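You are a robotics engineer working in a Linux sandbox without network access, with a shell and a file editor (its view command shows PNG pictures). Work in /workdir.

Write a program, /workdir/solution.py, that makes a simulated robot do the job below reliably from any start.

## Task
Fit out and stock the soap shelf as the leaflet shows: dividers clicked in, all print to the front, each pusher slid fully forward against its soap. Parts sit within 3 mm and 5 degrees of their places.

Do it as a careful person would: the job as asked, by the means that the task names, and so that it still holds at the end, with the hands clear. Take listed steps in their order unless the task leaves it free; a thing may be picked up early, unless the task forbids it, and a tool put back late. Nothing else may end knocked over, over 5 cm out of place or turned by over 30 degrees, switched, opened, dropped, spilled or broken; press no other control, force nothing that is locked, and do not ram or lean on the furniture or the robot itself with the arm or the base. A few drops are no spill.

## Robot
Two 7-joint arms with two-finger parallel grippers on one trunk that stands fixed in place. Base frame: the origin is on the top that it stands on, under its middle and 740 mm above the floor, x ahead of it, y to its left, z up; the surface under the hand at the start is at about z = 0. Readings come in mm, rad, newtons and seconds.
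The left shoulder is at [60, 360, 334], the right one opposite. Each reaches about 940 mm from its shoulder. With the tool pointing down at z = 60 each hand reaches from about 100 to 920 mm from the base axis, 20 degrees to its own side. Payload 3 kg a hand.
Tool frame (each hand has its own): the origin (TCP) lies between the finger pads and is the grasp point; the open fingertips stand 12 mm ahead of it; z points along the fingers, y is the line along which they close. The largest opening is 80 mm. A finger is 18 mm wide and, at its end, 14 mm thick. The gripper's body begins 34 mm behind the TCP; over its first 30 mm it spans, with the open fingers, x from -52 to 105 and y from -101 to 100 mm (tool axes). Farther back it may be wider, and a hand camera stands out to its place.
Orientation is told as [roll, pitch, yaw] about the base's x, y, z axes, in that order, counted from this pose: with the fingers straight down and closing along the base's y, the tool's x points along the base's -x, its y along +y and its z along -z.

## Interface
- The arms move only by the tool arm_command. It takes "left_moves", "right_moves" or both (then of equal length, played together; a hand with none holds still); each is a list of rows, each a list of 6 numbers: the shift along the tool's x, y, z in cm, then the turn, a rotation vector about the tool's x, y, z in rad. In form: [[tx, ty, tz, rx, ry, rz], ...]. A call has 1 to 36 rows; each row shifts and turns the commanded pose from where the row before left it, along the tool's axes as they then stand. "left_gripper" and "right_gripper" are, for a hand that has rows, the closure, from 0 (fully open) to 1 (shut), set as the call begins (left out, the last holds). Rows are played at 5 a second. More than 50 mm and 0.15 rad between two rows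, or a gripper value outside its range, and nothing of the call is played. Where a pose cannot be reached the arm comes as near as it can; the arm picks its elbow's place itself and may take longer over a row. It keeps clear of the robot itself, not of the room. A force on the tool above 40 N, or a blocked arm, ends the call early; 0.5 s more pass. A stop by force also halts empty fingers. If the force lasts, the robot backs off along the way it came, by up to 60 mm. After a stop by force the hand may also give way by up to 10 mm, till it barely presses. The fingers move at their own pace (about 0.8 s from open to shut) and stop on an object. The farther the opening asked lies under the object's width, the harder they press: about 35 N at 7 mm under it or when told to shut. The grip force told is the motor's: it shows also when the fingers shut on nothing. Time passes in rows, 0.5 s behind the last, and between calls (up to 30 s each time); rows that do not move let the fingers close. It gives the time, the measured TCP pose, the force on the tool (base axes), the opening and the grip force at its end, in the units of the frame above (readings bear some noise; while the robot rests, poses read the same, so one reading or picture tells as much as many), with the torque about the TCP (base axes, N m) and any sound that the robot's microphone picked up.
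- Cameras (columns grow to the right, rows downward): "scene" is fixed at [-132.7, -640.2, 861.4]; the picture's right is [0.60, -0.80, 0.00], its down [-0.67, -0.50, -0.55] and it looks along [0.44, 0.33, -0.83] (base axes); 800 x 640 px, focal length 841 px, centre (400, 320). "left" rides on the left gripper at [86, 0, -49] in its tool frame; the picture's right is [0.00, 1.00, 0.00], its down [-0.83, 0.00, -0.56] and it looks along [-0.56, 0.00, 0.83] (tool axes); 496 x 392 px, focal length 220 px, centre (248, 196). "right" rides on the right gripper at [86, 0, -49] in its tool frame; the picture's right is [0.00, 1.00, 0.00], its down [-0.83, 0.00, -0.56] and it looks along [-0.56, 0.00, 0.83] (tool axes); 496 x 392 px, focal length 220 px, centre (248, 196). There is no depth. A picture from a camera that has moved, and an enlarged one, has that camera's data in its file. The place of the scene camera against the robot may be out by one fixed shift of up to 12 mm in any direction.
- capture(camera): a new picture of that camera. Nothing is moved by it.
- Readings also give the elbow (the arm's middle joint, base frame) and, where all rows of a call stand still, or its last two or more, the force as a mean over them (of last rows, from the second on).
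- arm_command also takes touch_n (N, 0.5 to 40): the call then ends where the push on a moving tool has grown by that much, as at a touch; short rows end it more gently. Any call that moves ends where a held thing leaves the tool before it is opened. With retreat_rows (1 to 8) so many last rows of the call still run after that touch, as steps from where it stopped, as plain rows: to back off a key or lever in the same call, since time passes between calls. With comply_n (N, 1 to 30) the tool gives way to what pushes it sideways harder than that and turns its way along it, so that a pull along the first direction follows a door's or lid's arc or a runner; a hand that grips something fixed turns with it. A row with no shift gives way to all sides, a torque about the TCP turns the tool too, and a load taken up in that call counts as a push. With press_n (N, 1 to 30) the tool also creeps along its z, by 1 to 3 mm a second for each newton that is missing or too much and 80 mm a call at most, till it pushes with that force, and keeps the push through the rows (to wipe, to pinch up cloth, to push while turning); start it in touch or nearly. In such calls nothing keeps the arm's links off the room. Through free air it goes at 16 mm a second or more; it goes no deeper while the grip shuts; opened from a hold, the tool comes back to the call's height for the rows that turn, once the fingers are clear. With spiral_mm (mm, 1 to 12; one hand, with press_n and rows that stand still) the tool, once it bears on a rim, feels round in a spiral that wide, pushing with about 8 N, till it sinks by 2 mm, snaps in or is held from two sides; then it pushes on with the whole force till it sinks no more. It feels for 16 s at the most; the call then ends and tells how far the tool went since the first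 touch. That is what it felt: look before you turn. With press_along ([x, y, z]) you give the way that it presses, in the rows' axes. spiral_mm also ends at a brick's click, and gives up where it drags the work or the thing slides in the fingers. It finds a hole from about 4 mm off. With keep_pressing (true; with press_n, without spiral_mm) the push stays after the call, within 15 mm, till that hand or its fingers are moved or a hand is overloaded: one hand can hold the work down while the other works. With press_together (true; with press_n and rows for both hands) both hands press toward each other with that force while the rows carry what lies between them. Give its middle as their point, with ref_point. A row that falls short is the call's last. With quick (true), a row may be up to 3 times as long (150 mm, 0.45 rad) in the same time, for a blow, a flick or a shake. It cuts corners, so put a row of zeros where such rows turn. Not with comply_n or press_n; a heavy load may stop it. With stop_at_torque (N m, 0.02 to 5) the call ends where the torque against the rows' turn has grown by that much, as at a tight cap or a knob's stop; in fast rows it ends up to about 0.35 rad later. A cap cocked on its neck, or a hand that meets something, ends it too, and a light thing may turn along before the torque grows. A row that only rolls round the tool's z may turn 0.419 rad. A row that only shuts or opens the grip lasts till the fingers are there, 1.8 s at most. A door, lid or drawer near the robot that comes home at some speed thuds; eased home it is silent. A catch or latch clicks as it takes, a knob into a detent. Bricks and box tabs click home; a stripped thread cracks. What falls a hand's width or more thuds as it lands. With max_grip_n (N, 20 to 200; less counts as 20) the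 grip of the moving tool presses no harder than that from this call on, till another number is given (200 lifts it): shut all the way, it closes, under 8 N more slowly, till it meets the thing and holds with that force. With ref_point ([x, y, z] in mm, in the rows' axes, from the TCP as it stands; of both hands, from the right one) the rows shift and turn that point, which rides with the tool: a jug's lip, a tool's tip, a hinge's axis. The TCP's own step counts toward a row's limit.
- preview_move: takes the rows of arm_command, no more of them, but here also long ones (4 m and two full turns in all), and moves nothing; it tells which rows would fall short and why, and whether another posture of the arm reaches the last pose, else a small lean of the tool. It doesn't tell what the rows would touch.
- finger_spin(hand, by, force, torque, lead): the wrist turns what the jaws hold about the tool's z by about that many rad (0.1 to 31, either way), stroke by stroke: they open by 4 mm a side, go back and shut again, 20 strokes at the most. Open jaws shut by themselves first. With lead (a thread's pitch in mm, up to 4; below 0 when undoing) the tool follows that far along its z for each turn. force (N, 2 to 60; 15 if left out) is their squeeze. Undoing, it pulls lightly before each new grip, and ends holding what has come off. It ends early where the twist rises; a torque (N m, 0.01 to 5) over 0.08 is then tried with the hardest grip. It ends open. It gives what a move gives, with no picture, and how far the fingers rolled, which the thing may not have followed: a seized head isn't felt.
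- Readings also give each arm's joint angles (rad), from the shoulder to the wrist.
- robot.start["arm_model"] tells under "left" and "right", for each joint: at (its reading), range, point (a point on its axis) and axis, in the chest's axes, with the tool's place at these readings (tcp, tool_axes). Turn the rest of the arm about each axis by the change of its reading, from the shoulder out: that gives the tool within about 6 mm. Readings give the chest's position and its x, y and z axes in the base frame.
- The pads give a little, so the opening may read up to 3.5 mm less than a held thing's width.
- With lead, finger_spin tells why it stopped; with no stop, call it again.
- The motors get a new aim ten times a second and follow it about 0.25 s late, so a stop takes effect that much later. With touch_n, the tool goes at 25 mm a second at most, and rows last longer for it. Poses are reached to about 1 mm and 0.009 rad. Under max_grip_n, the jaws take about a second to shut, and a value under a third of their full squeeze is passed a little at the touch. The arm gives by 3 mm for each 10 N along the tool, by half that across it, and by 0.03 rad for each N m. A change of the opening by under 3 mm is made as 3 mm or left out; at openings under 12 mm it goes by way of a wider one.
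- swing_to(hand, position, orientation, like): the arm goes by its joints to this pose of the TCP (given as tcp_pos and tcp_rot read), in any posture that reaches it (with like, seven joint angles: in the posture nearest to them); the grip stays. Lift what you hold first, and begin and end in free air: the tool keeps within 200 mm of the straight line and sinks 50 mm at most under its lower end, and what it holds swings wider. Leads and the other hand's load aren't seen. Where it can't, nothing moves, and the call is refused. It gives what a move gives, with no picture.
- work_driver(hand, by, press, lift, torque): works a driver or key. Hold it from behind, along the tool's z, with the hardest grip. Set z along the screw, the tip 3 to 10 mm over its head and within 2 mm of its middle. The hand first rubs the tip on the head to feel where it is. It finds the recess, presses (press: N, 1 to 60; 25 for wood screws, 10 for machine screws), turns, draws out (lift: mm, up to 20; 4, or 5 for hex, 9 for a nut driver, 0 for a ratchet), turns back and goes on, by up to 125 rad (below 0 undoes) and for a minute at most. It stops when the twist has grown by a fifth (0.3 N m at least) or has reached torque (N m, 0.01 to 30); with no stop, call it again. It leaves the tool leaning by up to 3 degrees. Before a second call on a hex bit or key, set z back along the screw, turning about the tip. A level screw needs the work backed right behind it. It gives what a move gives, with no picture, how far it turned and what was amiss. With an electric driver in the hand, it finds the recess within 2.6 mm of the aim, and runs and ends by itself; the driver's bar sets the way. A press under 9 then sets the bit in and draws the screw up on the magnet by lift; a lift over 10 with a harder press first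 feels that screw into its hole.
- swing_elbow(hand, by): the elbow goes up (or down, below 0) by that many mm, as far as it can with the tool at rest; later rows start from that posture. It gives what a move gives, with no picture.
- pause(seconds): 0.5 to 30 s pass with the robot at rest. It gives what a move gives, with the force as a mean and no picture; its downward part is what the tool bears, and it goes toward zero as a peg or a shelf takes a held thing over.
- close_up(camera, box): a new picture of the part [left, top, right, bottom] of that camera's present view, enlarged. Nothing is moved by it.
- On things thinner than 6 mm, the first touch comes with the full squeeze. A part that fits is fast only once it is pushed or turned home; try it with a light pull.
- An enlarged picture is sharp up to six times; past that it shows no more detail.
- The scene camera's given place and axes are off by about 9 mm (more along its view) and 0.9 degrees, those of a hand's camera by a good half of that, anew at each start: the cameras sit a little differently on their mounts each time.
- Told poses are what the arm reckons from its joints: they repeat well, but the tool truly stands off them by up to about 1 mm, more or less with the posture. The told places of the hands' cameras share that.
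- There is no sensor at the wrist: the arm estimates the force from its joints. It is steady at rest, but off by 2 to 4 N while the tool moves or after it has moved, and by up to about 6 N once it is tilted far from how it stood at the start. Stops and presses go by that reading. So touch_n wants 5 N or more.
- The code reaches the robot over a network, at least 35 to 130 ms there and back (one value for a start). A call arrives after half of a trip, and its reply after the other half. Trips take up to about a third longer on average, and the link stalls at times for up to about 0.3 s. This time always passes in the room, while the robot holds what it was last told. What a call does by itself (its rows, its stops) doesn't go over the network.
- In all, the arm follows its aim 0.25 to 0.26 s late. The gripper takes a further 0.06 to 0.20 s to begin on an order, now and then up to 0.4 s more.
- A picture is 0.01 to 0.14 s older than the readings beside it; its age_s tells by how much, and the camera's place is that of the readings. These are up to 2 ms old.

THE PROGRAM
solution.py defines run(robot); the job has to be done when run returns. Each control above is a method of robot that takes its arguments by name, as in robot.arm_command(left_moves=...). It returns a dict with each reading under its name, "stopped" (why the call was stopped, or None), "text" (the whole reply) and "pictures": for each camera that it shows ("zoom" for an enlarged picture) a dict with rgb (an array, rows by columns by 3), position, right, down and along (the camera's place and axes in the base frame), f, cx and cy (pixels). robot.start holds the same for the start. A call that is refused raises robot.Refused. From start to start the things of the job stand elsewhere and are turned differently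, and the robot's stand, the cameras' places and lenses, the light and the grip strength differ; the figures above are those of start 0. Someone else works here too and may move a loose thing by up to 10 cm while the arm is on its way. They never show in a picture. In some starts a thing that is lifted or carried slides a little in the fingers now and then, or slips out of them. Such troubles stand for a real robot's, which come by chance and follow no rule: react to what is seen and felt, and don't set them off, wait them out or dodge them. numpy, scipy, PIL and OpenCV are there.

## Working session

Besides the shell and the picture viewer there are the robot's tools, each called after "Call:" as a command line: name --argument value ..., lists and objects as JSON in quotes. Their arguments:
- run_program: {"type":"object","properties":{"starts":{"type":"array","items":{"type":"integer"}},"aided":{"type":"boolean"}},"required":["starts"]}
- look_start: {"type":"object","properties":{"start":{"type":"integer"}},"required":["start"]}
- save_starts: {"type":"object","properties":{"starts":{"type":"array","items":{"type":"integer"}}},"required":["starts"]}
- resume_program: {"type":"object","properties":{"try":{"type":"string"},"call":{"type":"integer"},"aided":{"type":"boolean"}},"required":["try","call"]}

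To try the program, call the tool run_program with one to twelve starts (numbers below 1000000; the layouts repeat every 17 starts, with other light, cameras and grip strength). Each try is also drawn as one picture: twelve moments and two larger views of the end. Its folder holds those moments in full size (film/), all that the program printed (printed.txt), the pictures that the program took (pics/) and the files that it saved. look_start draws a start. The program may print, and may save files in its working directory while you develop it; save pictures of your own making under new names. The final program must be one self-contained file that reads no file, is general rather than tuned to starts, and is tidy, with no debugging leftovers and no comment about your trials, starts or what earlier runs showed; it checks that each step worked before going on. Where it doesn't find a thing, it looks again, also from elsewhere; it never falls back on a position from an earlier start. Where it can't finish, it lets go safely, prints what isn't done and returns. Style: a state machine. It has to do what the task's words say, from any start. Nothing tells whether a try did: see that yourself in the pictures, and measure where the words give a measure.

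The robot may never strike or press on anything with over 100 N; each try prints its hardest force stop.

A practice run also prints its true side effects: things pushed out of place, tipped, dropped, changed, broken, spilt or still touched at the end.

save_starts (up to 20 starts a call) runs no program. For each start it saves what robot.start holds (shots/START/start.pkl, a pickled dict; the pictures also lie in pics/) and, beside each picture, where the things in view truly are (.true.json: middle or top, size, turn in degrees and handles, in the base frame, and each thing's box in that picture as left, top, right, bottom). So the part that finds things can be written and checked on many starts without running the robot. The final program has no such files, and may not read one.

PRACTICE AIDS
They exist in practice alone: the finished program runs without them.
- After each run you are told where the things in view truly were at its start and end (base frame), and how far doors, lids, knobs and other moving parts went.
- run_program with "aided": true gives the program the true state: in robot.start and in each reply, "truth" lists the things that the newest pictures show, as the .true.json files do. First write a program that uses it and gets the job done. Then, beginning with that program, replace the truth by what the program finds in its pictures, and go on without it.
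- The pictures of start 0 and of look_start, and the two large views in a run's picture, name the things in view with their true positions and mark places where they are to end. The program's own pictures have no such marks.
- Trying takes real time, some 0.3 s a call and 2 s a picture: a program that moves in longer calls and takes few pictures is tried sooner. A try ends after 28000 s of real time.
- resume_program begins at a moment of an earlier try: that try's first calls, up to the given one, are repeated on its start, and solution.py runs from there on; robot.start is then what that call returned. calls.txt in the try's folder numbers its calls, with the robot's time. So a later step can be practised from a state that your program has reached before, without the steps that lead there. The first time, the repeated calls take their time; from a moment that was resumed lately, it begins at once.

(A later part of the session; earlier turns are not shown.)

```bash
cd /workdir && wc -l src/*.py && cat src/70_job.py
```

```text
    18 src/00_head.py
   128 src/10_geometry.py
   119 src/20_chain.py
   232 src/30_shapes.py
   400 src/40_vision.py
   129 src/45_fallen.py
   285 src/50_arms.py
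   286 src/60_scene.py
   268 src/65_plans.py
   111 src/68_crew.py
   501 src/70_job.py
     5 src/90_run.py
  2482 total


# ----------------------------------------------------------------------------------- the job

WHOLE_TABLE = (0, 720, -720, 720, 3.0)
SEARCH = ((0, 0), (0, 1.6), (0, -1.6), (1.6, 0), (-1.6, 0), (0, 3.4), (0, -3.4), (3.4, 0), (-3.4, 0))
MOST_TROUBLES = 30
MOST_LEAN = 0.07
FINGER_BIAS = -1.0


class Stuck(Exception):
    """The job cannot be finished."""


class Job(Crew):
    """The state machine. Each state is a method that returns the next state."""

    def __init__(self, robot):
        super().__init__(robot)
        self.refused, self.steps = robot.Refused, leaflet_steps()
        self.outlooks, self.views, self.calibrated = list(OUTLOOKS), [], []
        self.wanted, self.barred = [], collections.defaultdict(set)
        self.part = self.place = self.leg = self.busy = None
        self.leaning, self.nudges = {}, collections.Counter()
        self.troubles = self.setbacks = self.inspections = 0

    def run(self, state):
        while state:
            DEV.state(self, state)  # dev
            try:
                state = state()
            except (Trouble, self.refused) as why:
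                DEV.log('TROUBLE', why)  # dev
                self.troubles, self.setbacks = self.troubles + 1, self.setbacks + 1
                print(f'{why}; trying again')
                state = self.recover if self.troubles < MOST_TROUBLES else self.give_up
            except Stuck as why:
                DEV.log('STUCK', why)  # dev
                print(why)
                state = self.give_up

    # ---- finding the things

    def survey(self):
        """Look over the table, each time from new points."""
        if not self.outlooks:
            raise Stuck('not all the things of the job are to be seen')
        if not self.views:
            for arm in self.arms:
                arm.glide(raised(arm.pose, 400 - arm.pose[2, 3]))
        self.views += self.look_over(self.outlooks.pop(0))
        if not all(thing.stands() or self.scene.find(thing, self.views, Ground(*WHOLE_TABLE))
                   for thing in (self.scene.shelf, self.scene.leaflet)):
            return self.survey
        self.unseen = [unseen(0, 740, -700, 700, 165)]
        return self.calibrate

    def calibrate(self):
        """Learn how each camera sits on its hand, from views of the shelf all round."""
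        shelf = self.scene.shelf
        middle = apply(shelf.pose, (-15, 0, RAIL_Z))
        for arm in (arm for arm in self.arms if arm not in self.calibrated):
            views = []
            for yaw, lean, distance in ((0, 0, 250), (1.5, 0, 250), (2.8, 0, 250), (0, 25, 380),
                                        (-1.5, 0, 250), (-2.8, 0, 250)):
                if self.visit(arm, [viewpoint(middle, distance + more, yaw * less, lean)
                                    for less in (1, 0.85) for more in (0, 50)]):
                    views.append(arm.look(shelf.corners(18)))
            self.park(arm)
            if not self.scene.calibrate(arm.camera, views):
                shelf.seat, self.views = None, []
                return self.survey
            self.calibrated.append(arm)
        return self.take_stock

    def take_stock(self):
        scene, ground = self.scene, Ground(*WHOLE_TABLE)
        scene.find(scene.leaflet, self.views, ground)
        if not all([thing.stands() or scene.find(thing, self.views, ground)
                    for thing in (scene.stand, scene.rack, scene.holder, *scene.boxes)]):
            return self.survey
        scene.name_tickets(self.views)
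        DEV.scene(self)  # dev
        self.unseen, self.outlooks, self.views = [], None, []
        return self.next_step

    def search(self):
        """Find a part that has fallen or been moved, and see what else has changed there."""
        scene, part = self.scene, self.scene.lost()[0]
        for point, reach in self.likely_spots(part):
            x, y = point[:2]
            self.unseen = [unseen(x - 150, x + 150, y - 150, y + 150, 150)]
            views = self.look_round(point * (1, 1, 0), 330)
            if scene.hunt(part, views, point, reach):
                middle, corners = part.middle(), part.corners(25)
                scene.review(views, point, reach, part)
                scene.lose(part, part.last_seen[-1])
                if scene.hunt(part, self.look_round(middle, 270, corners), middle, 40):
                    self.unseen, self.barred[part] = [], set()
                    self.note_if_placed(part)
                    return self.next_step
        raise Stuck(f'the {part.name} is not to be found')

    def likely_spots(self, part):
        yield apply(part.last_seen[0], part.shape.middle), 230
        for outlooks in OUTLOOKS[:2]:
            hunt = Hunt(self.look_over(outlooks), part, self.scene.things())
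            for seed in hunt.seeds(np.array([200.0, 0, 0]), 700, 3):
                yield seed, 120

    def note_if_placed(self, part):
        """A part that has come to stand in an empty place of its own may stay there."""
        for place in itertools.chain(*self.steps):
            distance, angle = apart(self.scene.shelf.pose @ place.seat, part.pose)
            if (place.takes(part) and not place.filled() and part.shape is not DIVIDER
                    and len(part.flips) == 1 and distance < 2.5 and angle < 0.07):
                place.fill(part, self.scene.shelf)

    # ---- choosing what to do

    def next_step(self):
        if self.scene.lost():
            return self.search
        for step in self.steps:
            self.wanted = [place for place in step if not place.filled()]
            if self.wanted:
                return self.push if self.wanted[0].shape is PUSHER else self.choose
        return self.inspect

    def planner(self, part, place):
        return Planner(self.arms, self.busy, self.obstacles(part), part,
                       self.scene.shelf.pose @ place.seat, place.rim, self.barred[part])

    def choose(self):
        """Settle on a part, its place, the arm and the grip. What has fallen comes first."""
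        free = [part for part in self.scene.parts if part.host is not self.scene.shelf]
        firsts = {place.flavour: place for place in reversed(self.wanted)}.values()
        fallen = [part for part in free if part.last_seen]
        for parts, places in ((fallen, self.wanted), (free, firsts), (free, self.wanted)):
            planners = [(self.planner(part, place), place)
                        for place, part in itertools.product(places, parts) if place.takes(part)]
            best = np.inf, None, None, None
            for way, good_enough in ((Planner.direct, 0), (Planner.relayed, HAND_OVER_COST + 5)):
                for planner, place in planners:
                    if best[0] > good_enough + 3.5:
                        best = min(best, (*way(planner), planner.part, place), key=lambda plan: plan[0])
            if best[1]:
                _, (self.leg, *_), self.part, self.place = best
                DEV.log('  plan', self.part.name, self.part.pose[:2, 3].round(), self.place.name, 'cost %.1f' % best[0], [(l.arm.side, l.grip.label, l.short, round(l.lift)) for l in best[1]])  # dev
                return self.approach
        if any(self.barred.values()):
            self.barred.clear()
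            raise Trouble(f'no grip has served for the {self.wanted[0].name}')
        raise Stuck(f'no grip serves for the {self.wanted[0].name}')

    # ---- taking a part

    def approach(self):
        """Go above the part and see whether it is still where it was."""
        scene, part, (_, arm, grip, opening, _, lift) = self.scene, self.part, self.leg
        self.busy, planned = arm, part.pose
        self.park(arm.other, planned)
        arm.jaws(opening)
        if not self.go(arm, path_from(planned @ grip.tool, lift)):
            self.barred[part].add(('take', arm, grip.kind))
            return self.choose
        if part.host:
            views = [arm.look(part.host.corners(10))]
            seen = scene.sight(part.host, views, (10, 10, 1, 0, 0, 0.06)) is not None
        else:
            seen = scene.sight_part(part, [arm.look(part.corners(16))], 10, 0.2)
        if not seen:
            raise Trouble(f'the {part.name} is not where it was')
        distance, angle = apart(planned, part.pose)
        return self.choose if distance > 12 or angle > 0.2 else self.grasp

    def grasp(self):
        scene, part, (_, arm, grip, opening, _, lift) = self.scene, self.part, self.leg
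        self.barred[part].add(('take', arm, grip.kind))
        arm.move(above(part.pose @ grip.tool, grip.overlap + 14))
        pose = scene.pose_of(part, [arm.look(part.corners(1))], 3, 0.04)
        if pose is None:
            raise Trouble(f'the {part.name} is not where it was')
        take = pose @ grip.tool
        arm.move(above(take, grip.overlap + 5))
        if grip.pinch:
            arm.glide(above(take, -3), 2, touch_n=7)
        elif arm.glide(take, 5, touch_n=7):
            raise Trouble(f'the fingers met something beside the {part.name}')
        if not self.close_on(arm, grip, pose):
            arm.jaws(opening)
            scene.lose(part)
            raise Trouble(f'the fingers did not close on the {part.name}')
        self.barred[part].clear()
        part.last_seen, start = [pose], arm.pose
        arm.move(above(start, 30), 8)
        arm.move(above(start, lift), 20)
        return self.hold

    def close_on(self, arm, grip, pose):
        """Shut the fingers on the part, and tell whether they have it."""
        arm.jaws(0, grip.force)
        DEV.log('   closed', arm.width, arm.force, step_of(inverse(grip.tool) @ inverse(pose) @ arm.pose))  # dev
        if abs(arm.width - grip.width) > 2.5:
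            return False
        self.part.seat, self.part.host = grip.squared(inverse(arm.pose) @ pose), arm
        arm.load, arm.grip, self.busy = self.part, grip, arm
        return True

    # ---- with the part in a hand

    def hold(self):
        """See how the part sits in the hand, and find the way on from there."""
        arm, part = self.busy, self.part
        self.scene.sight_load(part, [arm.look(part.corners(8))], first=True)
        if len(part.flips) > 1:
            return self.show
        distance, angle = apart(arm.grip.tool, inverse(part.seat))
        grip = arm.grip if distance < 3 and angle < 0.06 else arm.grip.at(part.seat)
        planner = self.planner(part, self.place)
        self.leg = planner.leg('give', arm, grip)
        if self.leg:
            return self.carry
        for passes in PASSES:
            legs = planner.onward(arm, grip, passes)[1]
            if legs:
                self.leg = legs[0]
                self.barred[part].add(('pass', grip.kind, self.leg.grip.kind))
                DEV.log('  onward', [(l.arm.side, l.grip.label, l.short, round(l.lift)) for l in legs])  # dev
                return self.hand_over
        self.set_down(arm)
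        raise Trouble(f'the {part.name} cannot be put in as it is held')

    def show(self):
        """Let the other camera see on which side the print is."""
        arm, part = self.busy, self.part
        doubts = len(part.flips)
        face = PRINTS[part.shape][0]
        if self.meet(arm, [face @ viewpoint(np.zeros(3), 170, yaw, 0) for yaw in np.arange(8) * np.pi / 4]):
            views = [arm.other.look(part.corners(10))]
            self.scene.sight_load(part, views, first=True)
            self.park(arm.other, arm.pose)
        if len(part.flips) == doubts:
            part.flips = part.flips[:1]
        return self.hold

    def hand_over(self):
        """Pass the part to the other hand, which takes it as it has to be put in."""
        giver, part, (_, taker, grip, *_) = self.busy, self.part, self.leg
        taker.jaws(grip.wide)
        if not self.meet(giver, [grip.tool]):
            return self.hold
        pose = part.pose
        for back, shift in ((60, 8), (grip.overlap + 8, 3)):
            pose = self.scene.pose_in_air(part, pose, [taker.look(part.corners(8))], shift)
            taker.move(behind(pose @ grip.tool, back), 15)
        if taker.glide(pose @ grip.tool, 5, touch_n=7):
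            raise Trouble(f'the {taker.side} hand met something beside the {part.name}')
        if not self.close_on(taker, grip, pose):
            taker.jaws(grip.wide)
            raise Trouble(f'the {taker.side} hand did not close on the {part.name}')
        giver.load = None
        giver.jaws(giver.grip.loose)
        giver.glide(behind(giver.pose, 90), 15)
        self.park(giver, taker.pose)
        return self.hold

    def set_down(self, arm):
        """Lower the load onto a free spot of the table, and let go of it."""
        part, ground = arm.load, Ground(180, 560, -560, 560, 40.0)
        spots = ground.xy[ground.clear_of(blocks_of(self.obstacles()), part.shape.high.max() / 2 + 70, 5)]
        for x, y in sorted(spots, key=lambda spot: np.linalg.norm(spot - arm.pose[:2, 3]))[:12]:
            tool = frame(x, y, 0, yaw_of(arm.pose @ FINGERS_DOWN)) @ FINGERS_DOWN
            tool = raised(tool, -min(part.shape.foot(tool @ part.seat), -12))
            self.park(arm.other, tool)
            if self.go(arm, path_from(tool, SAFE_Z)):
                arm.move(raised(tool, 15))
                break
        arm.glide(raised(arm.pose, -5 - part.shape.foot(part.pose)), 5, touch_n=7)
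        self.scene.lose(part)
        arm.load = None
        arm.jaws(arm.grip.wide)

    # ---- putting it into the shelf

    def carry(self):
        arm, part = self.busy, self.part
        goal = self.scene.shelf.pose @ self.place.seat
        self.park(arm.other, goal)
        if self.go(arm, path_from(goal @ inverse(part.seat), self.leg.lift)):
            return self.insert
        self.barred[part].add(('give', arm, self.leg.grip.kind))
        return self.hold

    def shelf_seen(self, views, spread):
        """The shelf's pose as these pictures have it; after a setback, else as the look round had it."""
        pose = self.scene.sight(self.scene.shelf, views, spread)
        if pose is None and not self.setbacks:
            raise Trouble('the shelf is not where it was')
        return self.scene.shelf.pose if pose is None else pose

    def insert(self):
        """Line the part up over its place and feel it in, trying a little to each side if need be."""
        arm, part, place, short = self.busy, self.part, self.place, self.leg.short
        depth = place.rim - place.seat[2, 3]
        goal = self.shelf_seen([arm.look(self.scene.shelf.corners(0))],
                               (8, 8, 2, 0.005, 0.005, 0.03)) @ place.seat
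        views = [arm.look(part.corners(8))]
        if part.shape is SIGN or self.setbacks and arm.grip.width < 10:
            views += self.look_across(arm)
        self.scene.sight_load(part, views, first=len(views) > 1)
        arm.move(goal @ frame(z=depth + 10) @ inverse(part.seat), 15)
        views = [arm.look(), arm.look(part.corners(8))]
        goal = self.shelf_seen(views, (2, 2, 2, 0.005, 0.005, 0.01)) @ place.seat
        self.scene.sight_load(part, views[1:])

        def height():
            return (inverse(goal) @ part.pose)[2, 3]

        def sink(by, pace, **options):
            return arm.glide(raised(arm.pose, -by), pace, **options)

        enough, arm.snapped = max(short + 1, depth - 5), False
        for dx, dy in SEARCH:
            for over in (5, 3, 1.5):
                arm.glide(goal @ frame(dx, dy, depth + over) @ inverse(part.seat), 3, touch_n=10)
            sink(height() - (short or -3), 4 if part.shape is BOX else 2, touch_n=7)
            DEV.log('   touched', part.name, (dx, dy), (inverse(goal) @ part.pose)[:3, 3], depth)  # dev
            if height() > enough and part.shape is not BOX:
                sink(7, 1, touch_n=20 if part.shape is DIVIDER else 13, comply_n=1)
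                DEV.log('   complied', (inverse(goal) @ part.pose)[:3, 3])  # dev
            if height() < enough:
                break
            arm.glide(raised(arm.pose, 8), 4)
            self.scene.sight_load(part, [arm.look(part.corners(8))])
        else:
            if self.setbacks:
                self.barred[part].add(('give', arm, self.leg.grip.kind))
            raise Trouble(f'the {part.name} did not go in')
        if part.shape is DIVIDER:
            for force in (27, 36):
                if not arm.snapped:
                    sink(height() + force / 2, 1.5, touch_n=force)
            if not arm.snapped and height() > 1.5:
                raise Trouble('the divider did not click in')
        elif height() > short + 1:
            sink(height() - (short or -3), 2, touch_n=10)
        if part.shape is STOP:     # with its foot at the rear of the slot it cannot fall against the soap
            arm.glide(goal @ frame(1.2) @ inverse(goal) @ arm.pose)
        DEV.log('   seated', (inverse(goal) @ part.pose)[:3, 3], DEV.text[:40])  # dev
        return self.release

    def release(self):
        arm, part, scene = self.busy, self.part, self.scene
        arm.load, part.last_seen = None, []
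        self.place.fill(part, scene.shelf)
        arm.jaws(self.leg.opening)
        start = arm.pose
        arm.move(above(start, 30), 10)
        arm.glide(above(start, self.leg.lift - 10))
        if part.shape is not DIVIDER and scene.gone(part, [arm.look(part.corners(5))]):
            scene.lose(part)
            raise Trouble(f'the {part.name} does not stand in its place')
        self.setbacks = 0
        return self.next_step

    # ---- the pushers

    def push(self):
        """Slide a pusher forward with the shut fingers until its soap stands at the front."""
        scene, place = self.scene, self.wanted[0]
        pusher = next(pusher for pusher in scene.pushers if place.takes(pusher))
        ways = []
        for arm, yaw in itertools.product(self.arms, (0, np.pi)):
            behind_it = frame(PUSHER.high[0] + 9, 0, 77 - RUNNER_Z, yaw) @ FINGERS_DOWN
            start, end = pusher.pose @ frame(5) @ behind_it, scene.shelf.pose @ place.seat @ behind_it
            path = [between(end, start, share) for share in (0, 0.33, 0.66)] + path_from(start, 65)
            space = Space(arm, self.obstacles(), arm.balls(0), arm.other.rest_for(end))
            cost = space.postures(path)[1].min(initial=np.inf) + 0.4 * (arm is not self.busy)
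            ways.append((cost, arm, behind_it, path))
        for _, arm, behind_it, path in sorted(ways, key=lambda way: way[0]):
            self.busy = arm
            self.park(arm.other, path[0])
            arm.jaws(0)
            if self.go(arm, path):
                break
        else:
            raise Trouble(f'there is no way to the {pusher.name}')
        shelf = self.shelf_seen([arm.look()], (8, 8, 2, 0.005, 0.005, 0.03))
        start = shelf @ pusher.seat @ frame(5) @ behind_it
        arm.move(raised(start, 20))
        if arm.glide(start, 5, touch_n=7):
            raise Trouble(f'the fingers met something behind the {pusher.name}')
        end = shelf @ place.seat @ frame(-3) @ behind_it
        for _ in range(6):
            stopped = arm.glide(end, 4, touch_n=6)
            DEV.log('   pushed', (inverse(shelf @ place.seat @ behind_it) @ arm.pose)[:3, 3], arm.force)  # dev
            if not stopped or apart(arm.pose, end)[0] < 6:
                break
        reached = arm.pose
        arm.glide(shelf @ frame(4) @ inverse(shelf) @ arm.pose)
        arm.glide(raised(arm.pose, 70))
        for box in scene.contents(scene.shelf):
            if box.shape is BOX and box.flavour == place.flavour:
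                box.seat[0, 3] = LANE_FRONT + (16 if box.seat[0, 3] < -30 else 48)
        place.fill(pusher, scene.shelf)
        shelf = self.shelf_seen([arm.look()], (8, 8, 2, 0.005, 0.005, 0.03))
        left = (inverse(shelf @ place.seat) @ reached @ inverse(behind_it))[0, 3]
        DEV.log('   pusher left', left)  # dev
        if left > 2:
            pusher.seat = frame(left) @ place.seat
            raise Trouble(f'the {pusher.name} is not fully forward')
        return self.next_step

    # ---- the end, and troubles

    def inspect(self):
        """Look at the finished shelf from all sides."""
        self.inspections += 1
        middle = self.scene.shelf.middle()
        self.scene.review(self.look_round(middle, 380, self.scene.shelf.corners(50)), middle, 150)
        if self.scene.lost() and self.inspections < 3:
            return self.next_step
        return self.finish if self.scene.lost() else self.gauge

    def gauge(self):
        """See from straight above how the stops and tickets stand in their loose slots."""
        scene, shelf = self.scene, self.scene.shelf
        row = apply(shelf.pose, (TICKET_X, 0, STRIP_Z))
        poses = [viewpoint(row, distance, yaw_of(shelf.pose) + quarter * np.pi / 2, 20 * (1 - quarter % 2))
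                 for distance in (200, 260) for quarter in (1, -1, 0, 2)]
        for arm in sorted(self.arms, key=lambda arm: arm is not self.busy):
            self.park(arm.other, frame(*row))
            if self.visit(arm, poses):
                break
        else:
            raise Trouble('there is no way to look at the tickets')
        self.busy, self.leaning = arm, {}
        plates = [part for part in scene.contents(shelf) if part.shape in (STOP, TICKET)]
        seen = self.shelf_seen([arm.look(np.concatenate([part.corners(15) for part in plates]))],
                               (4, 4, 2, 0.005, 0.005, 0.02))
        for part in plates:
            lean = scene.lean_of(part, seen, [arm.look(part.corners(10))])
            if abs(lean) > MOST_LEAN:
                self.leaning[part] = np.sign(lean)
        return self.straighten if any(self.nudges[part] < 4 for part in self.leaning) else self.finish

    def straighten(self):
        """Tip each plate that leans just past upright, with the side of the shut fingers."""
        for part, side in self.leaning.items():
            self.nudges[part] += 1
            top = part.seat @ frame(side * 0.3, 0, part.shape.height)
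            ways = [(top @ frame(pitch=-lean, roll=roll) @ frame(9 * side, 0, 7, yaw) @ FINGERS_DOWN,
                     3 * lean + 3 * abs(roll)) for lean in (0.1, 0.2, 0.3, 0.4)
                    for roll in (0, 0.25, -0.25) for yaw in (0, np.pi)]
            arm, end = self.reach_in(part, ways, 7 * side)
            if arm:
                shelf = self.shelf_seen([arm.look()], (4, 4, 2, 0.005, 0.005, 0.02))
                start, end = shelf @ frame(7 * side) @ end, shelf @ end @ frame(-FINGER_BIAS)
                arm.move(raised(start, 12))
                if not arm.glide(start, 4, touch_n=7):
                    for share in (0.6, 0.85, 1):
                        arm.glide(between(start, end, share), 0.7)
                    arm.glide(between(start, end, 0.4), 1)
                arm.move(raised(arm.pose, 60), 10)
        return self.gauge

    def recover(self):
        """Get clear, see how things stand where the trouble was, and go on from there."""
        for arm in self.arms:
            if arm.load and arm.width < 0.4 * arm.grip.width:
                self.scene.lose(arm.load, *arm.load.last_seen)
                arm.load = None
        self.back_off()
        if self.outlooks is not None:
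            return self.survey
        if not self.scene.lost():
            point = self.busy.pose[:3, 3] * (1, 1, 0)
            self.scene.review(self.look_round(point, 330), point, 230)
        return self.hold if self.busy.load else self.next_step

    def give_up(self):
        """Let go safely of what is held."""
        try:
            for arm in self.arms:
                if arm.load:
                    self.set_down(arm)
            self.back_off()
        except (Trouble, self.refused) as why:
            print(why)
        return self.finish

    def finish(self):
        try:
            for arm in self.arms:
                self.park(arm)
        except (Trouble, self.refused) as why:
            print(why)
        missing = [place.name for place in itertools.chain(*self.steps) if not place.filled()]
        print('Not done: ' + ', '.join(missing) if missing else 'The shelf is fitted out and stocked.')
```

```bash
cd /workdir && cat src/65_plans.py src/68_crew.py
```

```text
# ------------------------------------------------------------------- the leaflet and the grips

class Place:
    """Where the leaflet wants a part: its seat in the shelf, and the height at which it enters."""

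    def __init__(self, name, shape, x, y, z, rim, flavour=None):
        self.name, self.shape, self.flavour = name, shape, flavour
        self.seat, self.rim, self.part = frame(x, y, z), rim, None

    def takes(self, part):
        return (part.shape, part.flavour) == (self.shape, self.flavour)

    def fill(self, part, shelf):
        self.part, part.seat, part.host = part, self.seat, shelf

    def filled(self):
        return self.part is not None and self.part.seat is self.seat


def leaflet_steps():
    """The places in the leaflet's order. Within one list the order is free."""
    def boxes(x, which):
        return [Place(f'{which} {f} soap', BOX, x, y, RUNNER_Z, 64, f) for f, y in LANE_Y.items()]

    def tickets(*flavours):
        return [Place(f'{f} ticket', TICKET, TICKET_X, LANE_Y[f], SEAT_Z, STRIP_Z, f)
                for f in flavours]

    return [[Place('divider', DIVIDER, 0, y, SEAT_Z, RAIL_Z) for y in DIVIDER_Y],
            [Place('front stop', STOP, STOP_X, y, SEAT_Z, RAIL_Z) for y in LANE_Y.values()],
            boxes(LANE_FRONT + 20, 'first'), boxes(LANE_FRONT + 76, 'second'),
            [Place(f'{f} pusher', PUSHER, LANE_FRONT + 64, y, RUNNER_Z, None, f)
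             for f, y in LANE_Y.items()],
            tickets('rose', 'ocean'), tickets('lemon'),
            [Place('sign', SIGN, SIGN_X, 0, SEAT_Z, RAIL_Z)]]


class Grip:
    """One way of holding a part: the tool's pose in the part's frame, and the openings it needs.

    Grips of one kind differ only by a shift. A pinch takes a plate that lies flat by its edges.
    """

    def __init__(self, tool, width, overlap, kind, cost, pinch, gentle):
        self.tool, self.width, self.overlap = tool, width, overlap
        self.kind, self.cost, self.pinch, self.force = kind, cost, pinch, 20 if gentle else 200
        self.wide, self.loose = (width + 14, width + 9) if width < 10 else (width + 16, width + 7)

    def at(self, seat):
        """This grip as it has turned out, with the part at that seat in the hand."""
        grip = copy.copy(self)
        grip.tool, grip.kind = inverse(seat), ('as it is', *self.kind)
        return grip

    def squared(self, seat):
        """A part's seat in the hand after the fingers have squared it up between them."""
        return nudge(step_of(seat @ self.tool) * (1, 0, 1, 0, 1, 0)) @ inverse(self.tool)


def block_grips(shape, block, up, across):
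    """Grips that come onto one face of a block and close along one of its axes."""
    limits = np.reshape(block, (3, 2))
    face = np.eye(4)
    face[:3, :3] = np.column_stack([np.cross(up, across), across, -up])
    length, width, depth = np.diff(limits)[:, 0] @ abs(face[:3, :3])
    face[:3, 3] = limits.mean(1) + up * depth / 2
    pinch, edgewise = depth < 10, shape is not BOX and width > 10
    if pinch:
        overlaps = {13: 0.5, 8: 0.7, 5: 1, 2.6: 2}
    else:
        overlaps = {TICKET: {13: 0, 9: 1, 5: 2, 4: 2.5}, BOX: {24: 0, 17: 1}}.get(shape, {21: 0, 15: 0.8, 10: 1.8})
    leans = (5, 10, 17, 26) if shape is TICKET and not pinch else (12, 24, 36)
    if length < 10:
        asides = (6,) * (shape is TICKET)
    else:
        asides = (25, 50) if length > 100 else (length / 2 - 7 if pinch else length / 4,)
    leans, asides = ((0, *values, *np.negative(values)) for values in (leans, asides))
    for overlap, lean, aside in itertools.product(overlaps, leans, asides):
        tip = overlap - pinch * 9 * abs(np.sin(np.radians(lean)))
        if tip > 0.5:
            tool = behind(face @ frame(aside, 0, tip, pitch=np.radians(lean)), 12)
            cost = (overlaps[overlap] + abs(lean) / (5 if overlap < 3 else 18)
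                    + abs(aside) / min(15, 2 * length) + 2 * (width > 55) + 1.5 * (edgewise != (shape is TICKET)))
            grip = Grip(tool, round(width), overlap, (*up, *across, lean), cost, pinch, edgewise)
            grip.label = '%s/%s o%g l%d a%d' % (*('zyx.XYZ'[int(v @ (1, 2, 3)) + 3] for v in (up, across)), overlap, lean, aside)  # dev
            yield grip


@functools.cache
def grips(shape):
    """All the ways in which a part may be held, the best liked first."""
    blocks = [(-72, 72, -1.5, 1.5, 2, 52)] if shape is DIVIDER else shape.blocks
    axes = [*np.eye(3), *-np.eye(3)]
    every = [grip for block, up, across in itertools.product(blocks, axes, axes)
             if up @ across == 0 and np.subtract(block[1::2], block[0::2]) @ abs(across) < 60
             for grip in block_grips(shape, block, up, across)]
    if len(shape.blocks) > 1 or shape is BOX:
        every = [g for g in every if gap(shape, [np.eye(4)], [(hand_shape(g.width + 5), g.tool)]) > 2]
    return sorted(every, key=lambda grip: grip.cost)


@functools.cache
def hands_agree(giving, taking):
    """Whether one hand can take a part from the other, and that one then draw back."""
    if giving.tool[:3, 2] @ taking.tool[:3, 2] > 0.55:
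        return False
    giver, taker = hand_shape(giving.loose), hand_shape(taking.wide)
    return (gap(taker, [behind(taking.tool, back) for back in (0, 15, 35)], [(giver, giving.tool)]) > 4
            and gap(giver, [behind(giving.tool, back) for back in (15, 35)], [(taker, taking.tool)]) > 4)


def hand_room(things, tool, opening, heights):
    """The least gap between the hand, at some heights over a tool pose, and the table and things."""
    hand, poses = hand_shape(opening), [above(tool, height) for height in heights]
    near = [(t.shape, t.pose) for t in things
            if Solids(t.shape.placed(t.pose)).distance(tool[:3, 3] + 50 * Z) < 170]
    return min(hand.foot(poses[0]), gap(hand, poses, near) if near else np.inf)


def crowding(things, tool):
    """A cost for a hand so near the base of an arm that the robot may not let it go there."""
    bases = [(t.shape, t.pose) for t in things if t.shape is ARM_BASE]
    return 4 * ramp(gap(hand_shape(0), [tool], bases), 42, 32)


Leg = collections.namedtuple('Leg', 'cost arm grip opening short lift')
HAND_OVER_COST, PASSES = 6.0, (1, 2, 3)


class Planner:
    """The ways of bringing a part to its place: in one hand, or passed from hand to hand.

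    A leg is one hand's work at one end, 'take' or 'give'. Where the fingers have no room beside a
    seated ticket, they give it so many mm short of its seat.
    """

    def __init__(self, arms, busy, things, part, goal, rim, barred):
        self.arms, self.busy, self.things, self.part, self.barred = arms, busy, things, part, barred
        self.poses = {'take': part.pose, 'give': goal}
        lies_on = part.host.shape.height if part.stands() and part.host else part.shape.foot(part.pose)
        self.rims = {'take': lies_on, 'give': rim}
        self.fits, self.efforts, self.best_legs = {}, {}, {}

    def fit(self, end, grip):
        """Cost, opening and shortfall with which the hand has room at one end; None if it has none."""
        tool = self.poses[end] @ grip.tool
        if tool[2, 2] > -0.62:
            return None
        if end == 'take':
            for penalty, opening in ((0, grip.wide), (1.5, grip.loose)):
                room = hand_room(self.things, tool, opening, (2.5 * grip.pinch, 12, 25, 50, 75))
                if room > 1.8:
                    return penalty + 3 * ramp(room, 8, 2), opening, 0
        elif hand_room(self.things, tool, grip.loose, (7 * (self.part.shape is TICKET), 30, 60)) > 0.8:
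            short = next(s for s in range(8) if hand_room(self.things, tool, grip.loose, (s,)) > 0.8)
            return short / 3, grip.loose, short
        return None

    def leg(self, end, arm, grip):
        if (end, arm, grip.kind) in self.barred:
            return None
        if (end, grip) not in self.fits:
            self.fits[end, grip] = self.fit(end, grip)
        if self.fits[end, grip] is None:
            return None
        cost, opening, short = self.fits[end, grip]
        key, pose, shape = (end, arm, grip.kind, grip.overlap), self.poses[end], self.part.shape
        if key not in self.efforts:
            space = Space(arm, self.things, arm.balls(grip.wide, shape, inverse(grip.tool)),
                          arm.other.rest_for(pose))
            self.efforts[key] = space.lift(pose @ grip.tool, shape.foot(pose), self.rims[end])
        effort, lift = self.efforts[key]
        if lift is None:
            return None
        return Leg(cost + effort + crowding(self.things, pose @ grip.tool), arm, grip, opening, short, lift)

    def direct(self):
        """The cost and the legs of the best way in one hand."""
        best = np.inf, []
        for grip, arm in itertools.product(grips(self.part.shape), self.arms):
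            cost, legs = grip.cost + 0.4 * (arm is not self.busy), []
            for end in ('take', 'give'):
                tilted = (self.poses['give'] @ grip.tool)[2, 2] > -0.62
                leg = None if tilted or cost + 1 > best[0] else self.leg(end, arm, grip)
                cost, legs = cost + (leg.cost if leg else np.inf), legs + [leg]
            if cost < best[0]:
                best = cost, legs
        return best

    def legs(self, end, arm):
        """The best legs of an arm at one end."""
        if (end, arm) not in self.best_legs:
            found = self.best_legs[end, arm] = []
            for grip in grips(self.part.shape):
                if len(found) >= 30 and grip.cost > found[0][0] + 1:
                    break
                leg = self.leg(end, arm, grip)
                if leg:
                    bisect.insort(found, (grip.cost + leg.cost, leg), key=lambda entry: entry[0])
        return self.best_legs[end, arm][:40]

    def onward(self, arm, grip, passes):
        """The cost and the legs of the best way from a hold to the place with so many hand-overs."""
        def agrees(taking):
            return ('pass', grip.kind, taking.kind) not in self.barred and hands_agree(grip, taking)

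        if not self.legs('give', arm.other if passes % 2 else arm):
            return np.inf, []
        if passes == 1:
            return next(((HAND_OVER_COST + cost, [leg]) for cost, leg in self.legs('give', arm.other)
                         if agrees(leg.grip)), (np.inf, []))
        for firm in (g for g in grips(self.part.shape) if g.kind[-1] == 0 and g.overlap > 7 and agrees(g)):
            cost, legs = self.onward(arm.other, firm, passes - 1)
            if legs:
                return HAND_OVER_COST + firm.cost + cost, [Leg(0, arm.other, firm, firm.wide, 0, 0), *legs]
        return np.inf, []

    def relayed(self):
        """The cost and the legs of the best way with hand-overs."""
        takes = sorted((entry for arm in self.arms for entry in self.legs('take', arm)),
                       key=lambda entry: entry[0])
        best = np.inf, []
        for passes, (cost, leg) in itertools.product(PASSES, takes):
            if cost + HAND_OVER_COST * passes + 1 < best[0]:
                more, legs = self.onward(leg.arm, leg.grip, passes)
                if cost + more < best[0]:
                    best = cost + more, [leg] + legs
        return best


def viewpoint(target, distance, yaw, lean):
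    """The tool pose from which the camera has a point in the clear part of its view."""
    pose = frame(yaw=yaw, pitch=np.radians(lean)) @ FINGERS_DOWN
    pose[:3, 3] = target - pose[:3, :3] @ ((86, 0, -49) + distance * np.array([-0.34, 0, 0.94]))
    return pose


def meetings(giver, tools, things):
    """Poses of a held part at which the other hand can come to one of these tool poses on it.

    Each is given as the giver's posture and pose and that tool pose, the most comfortable first.
    """
    random, taker, own = np.random.default_rng(0), giver.other, inverse(giver.load.seat)
    solids, found = Solids(blocks_of(things)), []
    things = things + [unseen(0, 740, -700, 700, 80)]
    for _ in range(400):
        tool = tools[random.integers(len(tools))]
        half = np.arccos(np.clip(own[:3, 2] @ tool[:3, 2], -1, 1)) / 2
        facing = turn(X, np.array([-half, half]) * giver.outward) @ -Z
        rot = Rotation.align_vectors(facing, [own[:3, 2], tool[:3, 2]] + random.normal(0, 0.05, (2, 3)))[0]
        pose = frame(*random.uniform((280, -200, 200), (480, 200, 350)),
                     *random.uniform(-1, 1, 3) * (0.9, 0.6, 0.7))
        pose = pose @ nudge(np.r_[0, 0, 0, rot.as_rotvec()]) @ frame(*-giver.load.shape.middle)
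        giver_space = Space(giver, things, giver.balls(), taker.rest_for(pose))
        postures, costs = giver_space.postures(path_from(pose @ own, 90, behind)[::-1])
        if len(costs):
            q = postures[costs.argmin()]
            taker_space = Space(taker, things, taker.balls(), q)
            more = taker_space.postures(path_from(pose @ tool, 110, behind))[1].min(initial=np.inf)
            over_things = ramp(solids.distance(pose[:3, 3] * (1, 1, 0)), 120, 0)
            if np.isfinite(more):
                found.append((costs.min() + more + 2 * over_things + pose[2, 3] / 150, q, pose @ own, tool))
        if len(found) == 12:
            break
    DEV.log('   meetings', _, [round(float(f[0]), 1) for f in found])  # dev
    return [entry[1:] for entry in sorted(found, key=lambda entry: entry[0])]


# ------------------------------------------------------------------------ both arms together

OUTLOOKS = (((430, 390, 0.6), (430, 100, 0.6)), ((400, 480, 0.2), (330, 200, 0.15)),
            ((260, 330, -0.1), (540, 20, 0.75)))


class Crew:
    """The two arms among the things: how they get about, meet and look round."""

    def __init__(self, robot):
        self.arms = left, right = Arm(robot, 'left'), Arm(robot, 'right')
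        left.other, right.other = right, left
        self.scene = Scene()
        self.unseen = [unseen(0, 440, -700, 700, 165), unseen(440, 740, -700, 700, 275)]

    def obstacles(self, *without):
        return self.scene.things(*without) + self.unseen

    def go(self, arm, path):
        """Bring the tool to the end of a path, in a posture from which rows can follow it back."""
        things = self.obstacles()
        postures, costs = Space(arm, things, arm.balls()).postures(path)
        costs = costs + 0.4 * np.linalg.norm(postures - arm.q, axis=1)
        for _ in range(4):
            if np.isfinite(costs).any():
                q = postures[costs.argmin()]
                if arm.travel(things, q, path[-1]) and (len(path) == 1 or arm.can_follow(path[-2::-1])):
                    return True
                costs[abs(postures - q).max(1) < 0.3] = np.inf
        return False

    def park(self, arm, busy_at=frame(400)):
        """Send an arm to rest; after the other one, should that be in its way."""
        def rests(one):
            q = one.rest_for(busy_at)
            return abs(one.q - q).max() < 0.2 or one.travel(self.obstacles(), q, one.chain.tool_pose(q))

        if not (rests(arm) or rests(arm.other) and rests(arm)):
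            raise Trouble(f'the {arm.side} arm finds no way to its rest')

    def visit(self, arm, poses):
        """Go to the first of these poses that the arm reaches with ease."""
        space = Space(arm, self.obstacles(), arm.balls())
        return any((space.postures([pose])[1] < 2.5).any() and self.go(arm, [pose]) for pose in poses)

    def back_off(self):
        """Take the hands apart if they are together, and up if they are among the things."""
        for arm in sorted(self.arms, key=lambda arm: arm.load is not None):
            if not arm.load and apart(arm.pose, arm.other.pose)[0] < 190:
                arm.glide(behind(arm.pose, 90), 15)
            from_body = min(((arm.pose[:3, 3] - one.chain.shoulder) * (1, 1, 0) for one in self.arms),
                            key=np.linalg.norm)
            for aside in (0, 5, 8, 15):
                missing = SAFE_Z - Space(arm, self.obstacles(), arm.balls()).lowest(arm.q[None])[0]
                if missing > 15:
                    arm.glide(frame(*aside * unit(from_body)) @ arm.pose, touch_n=7)
                    arm.glide(above(arm.pose, min(30, missing)), 8)
                    arm.glide(raised(arm.pose, max(0, missing - 30)), 20)

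    def meet(self, giver, tools):
        """Hold the load out, and bring the other hand behind one of these tool poses on it."""
        for q, pose, tool in meetings(giver, tools, self.obstacles())[:4]:
            self.park(giver.other, pose)
            if (giver.travel(self.obstacles(), q, pose)
                    and self.go(giver.other, path_from(giver.load.pose @ tool, 110, behind))):
                return True
        return False

    def look_over(self, outlooks):
        """Views of the whole table."""
        views = []
        for arm in sorted(self.arms, key=lambda arm: -arm.outward * arm.pose[1, 3]):
            self.park(arm)
        for arm in (arm for arm in self.arms if not arm.load):
            for x, y, pitch in outlooks:
                if self.go(arm, [frame(x, y * arm.outward, 480, pitch=pitch) @ FINGERS_DOWN]):
                    views += arm.look_widely()
            if arm.camera.table is None:
                arm.look().learn_table()
            self.park(arm)
        return views

    def look_across(self, arm):
        """A view, if one can be had, of the flat side of a held plate from the other hand."""
        bearing = np.arctan2(arm.pose[1, 1], arm.pose[0, 1])
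        poses = [viewpoint(arm.load.middle(), distance, bearing + swerve + side, lean)
                 for lean in (-35, -20) for swerve in (0.5, -0.5, 0, 0.9, -0.9)
                 for side in (0, np.pi) for distance in (300, 380)]
        if not self.visit(arm.other, poses):
            return []
        view = arm.other.look(arm.load.corners(12))
        self.park(arm.other, arm.pose)
        return [view]

    def look_round(self, point, distance, corners=None):
        """Views of a point from all sides, whole or enlarged to some corners."""
        views, yaws = [], [2.4, 0.8, -0.8, -2.4]
        for arm in sorted(self.arms, key=lambda arm: -arm.outward * point[1]):
            if not arm.load and len(views) < 3:
                self.park(arm.other, frame(*point))
                for yaw in sorted(yaws, key=lambda yaw: yaw * np.sign(yaw_of(arm.pose @ FINGERS_DOWN)),
                                  reverse=True):
                    poses = [viewpoint(point, distance + more, yaw + swerve, lean)
                             for lean in (-15, 0, 20) for more in (0, 70) for swerve in (0, 0.4, -0.4)]
                    if self.visit(arm, poses):
                        views.append(arm.look(corners))
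                        yaws.remove(yaw)
        DEV.views('round%04d' % DEV.count, views)  # dev
        return views
```

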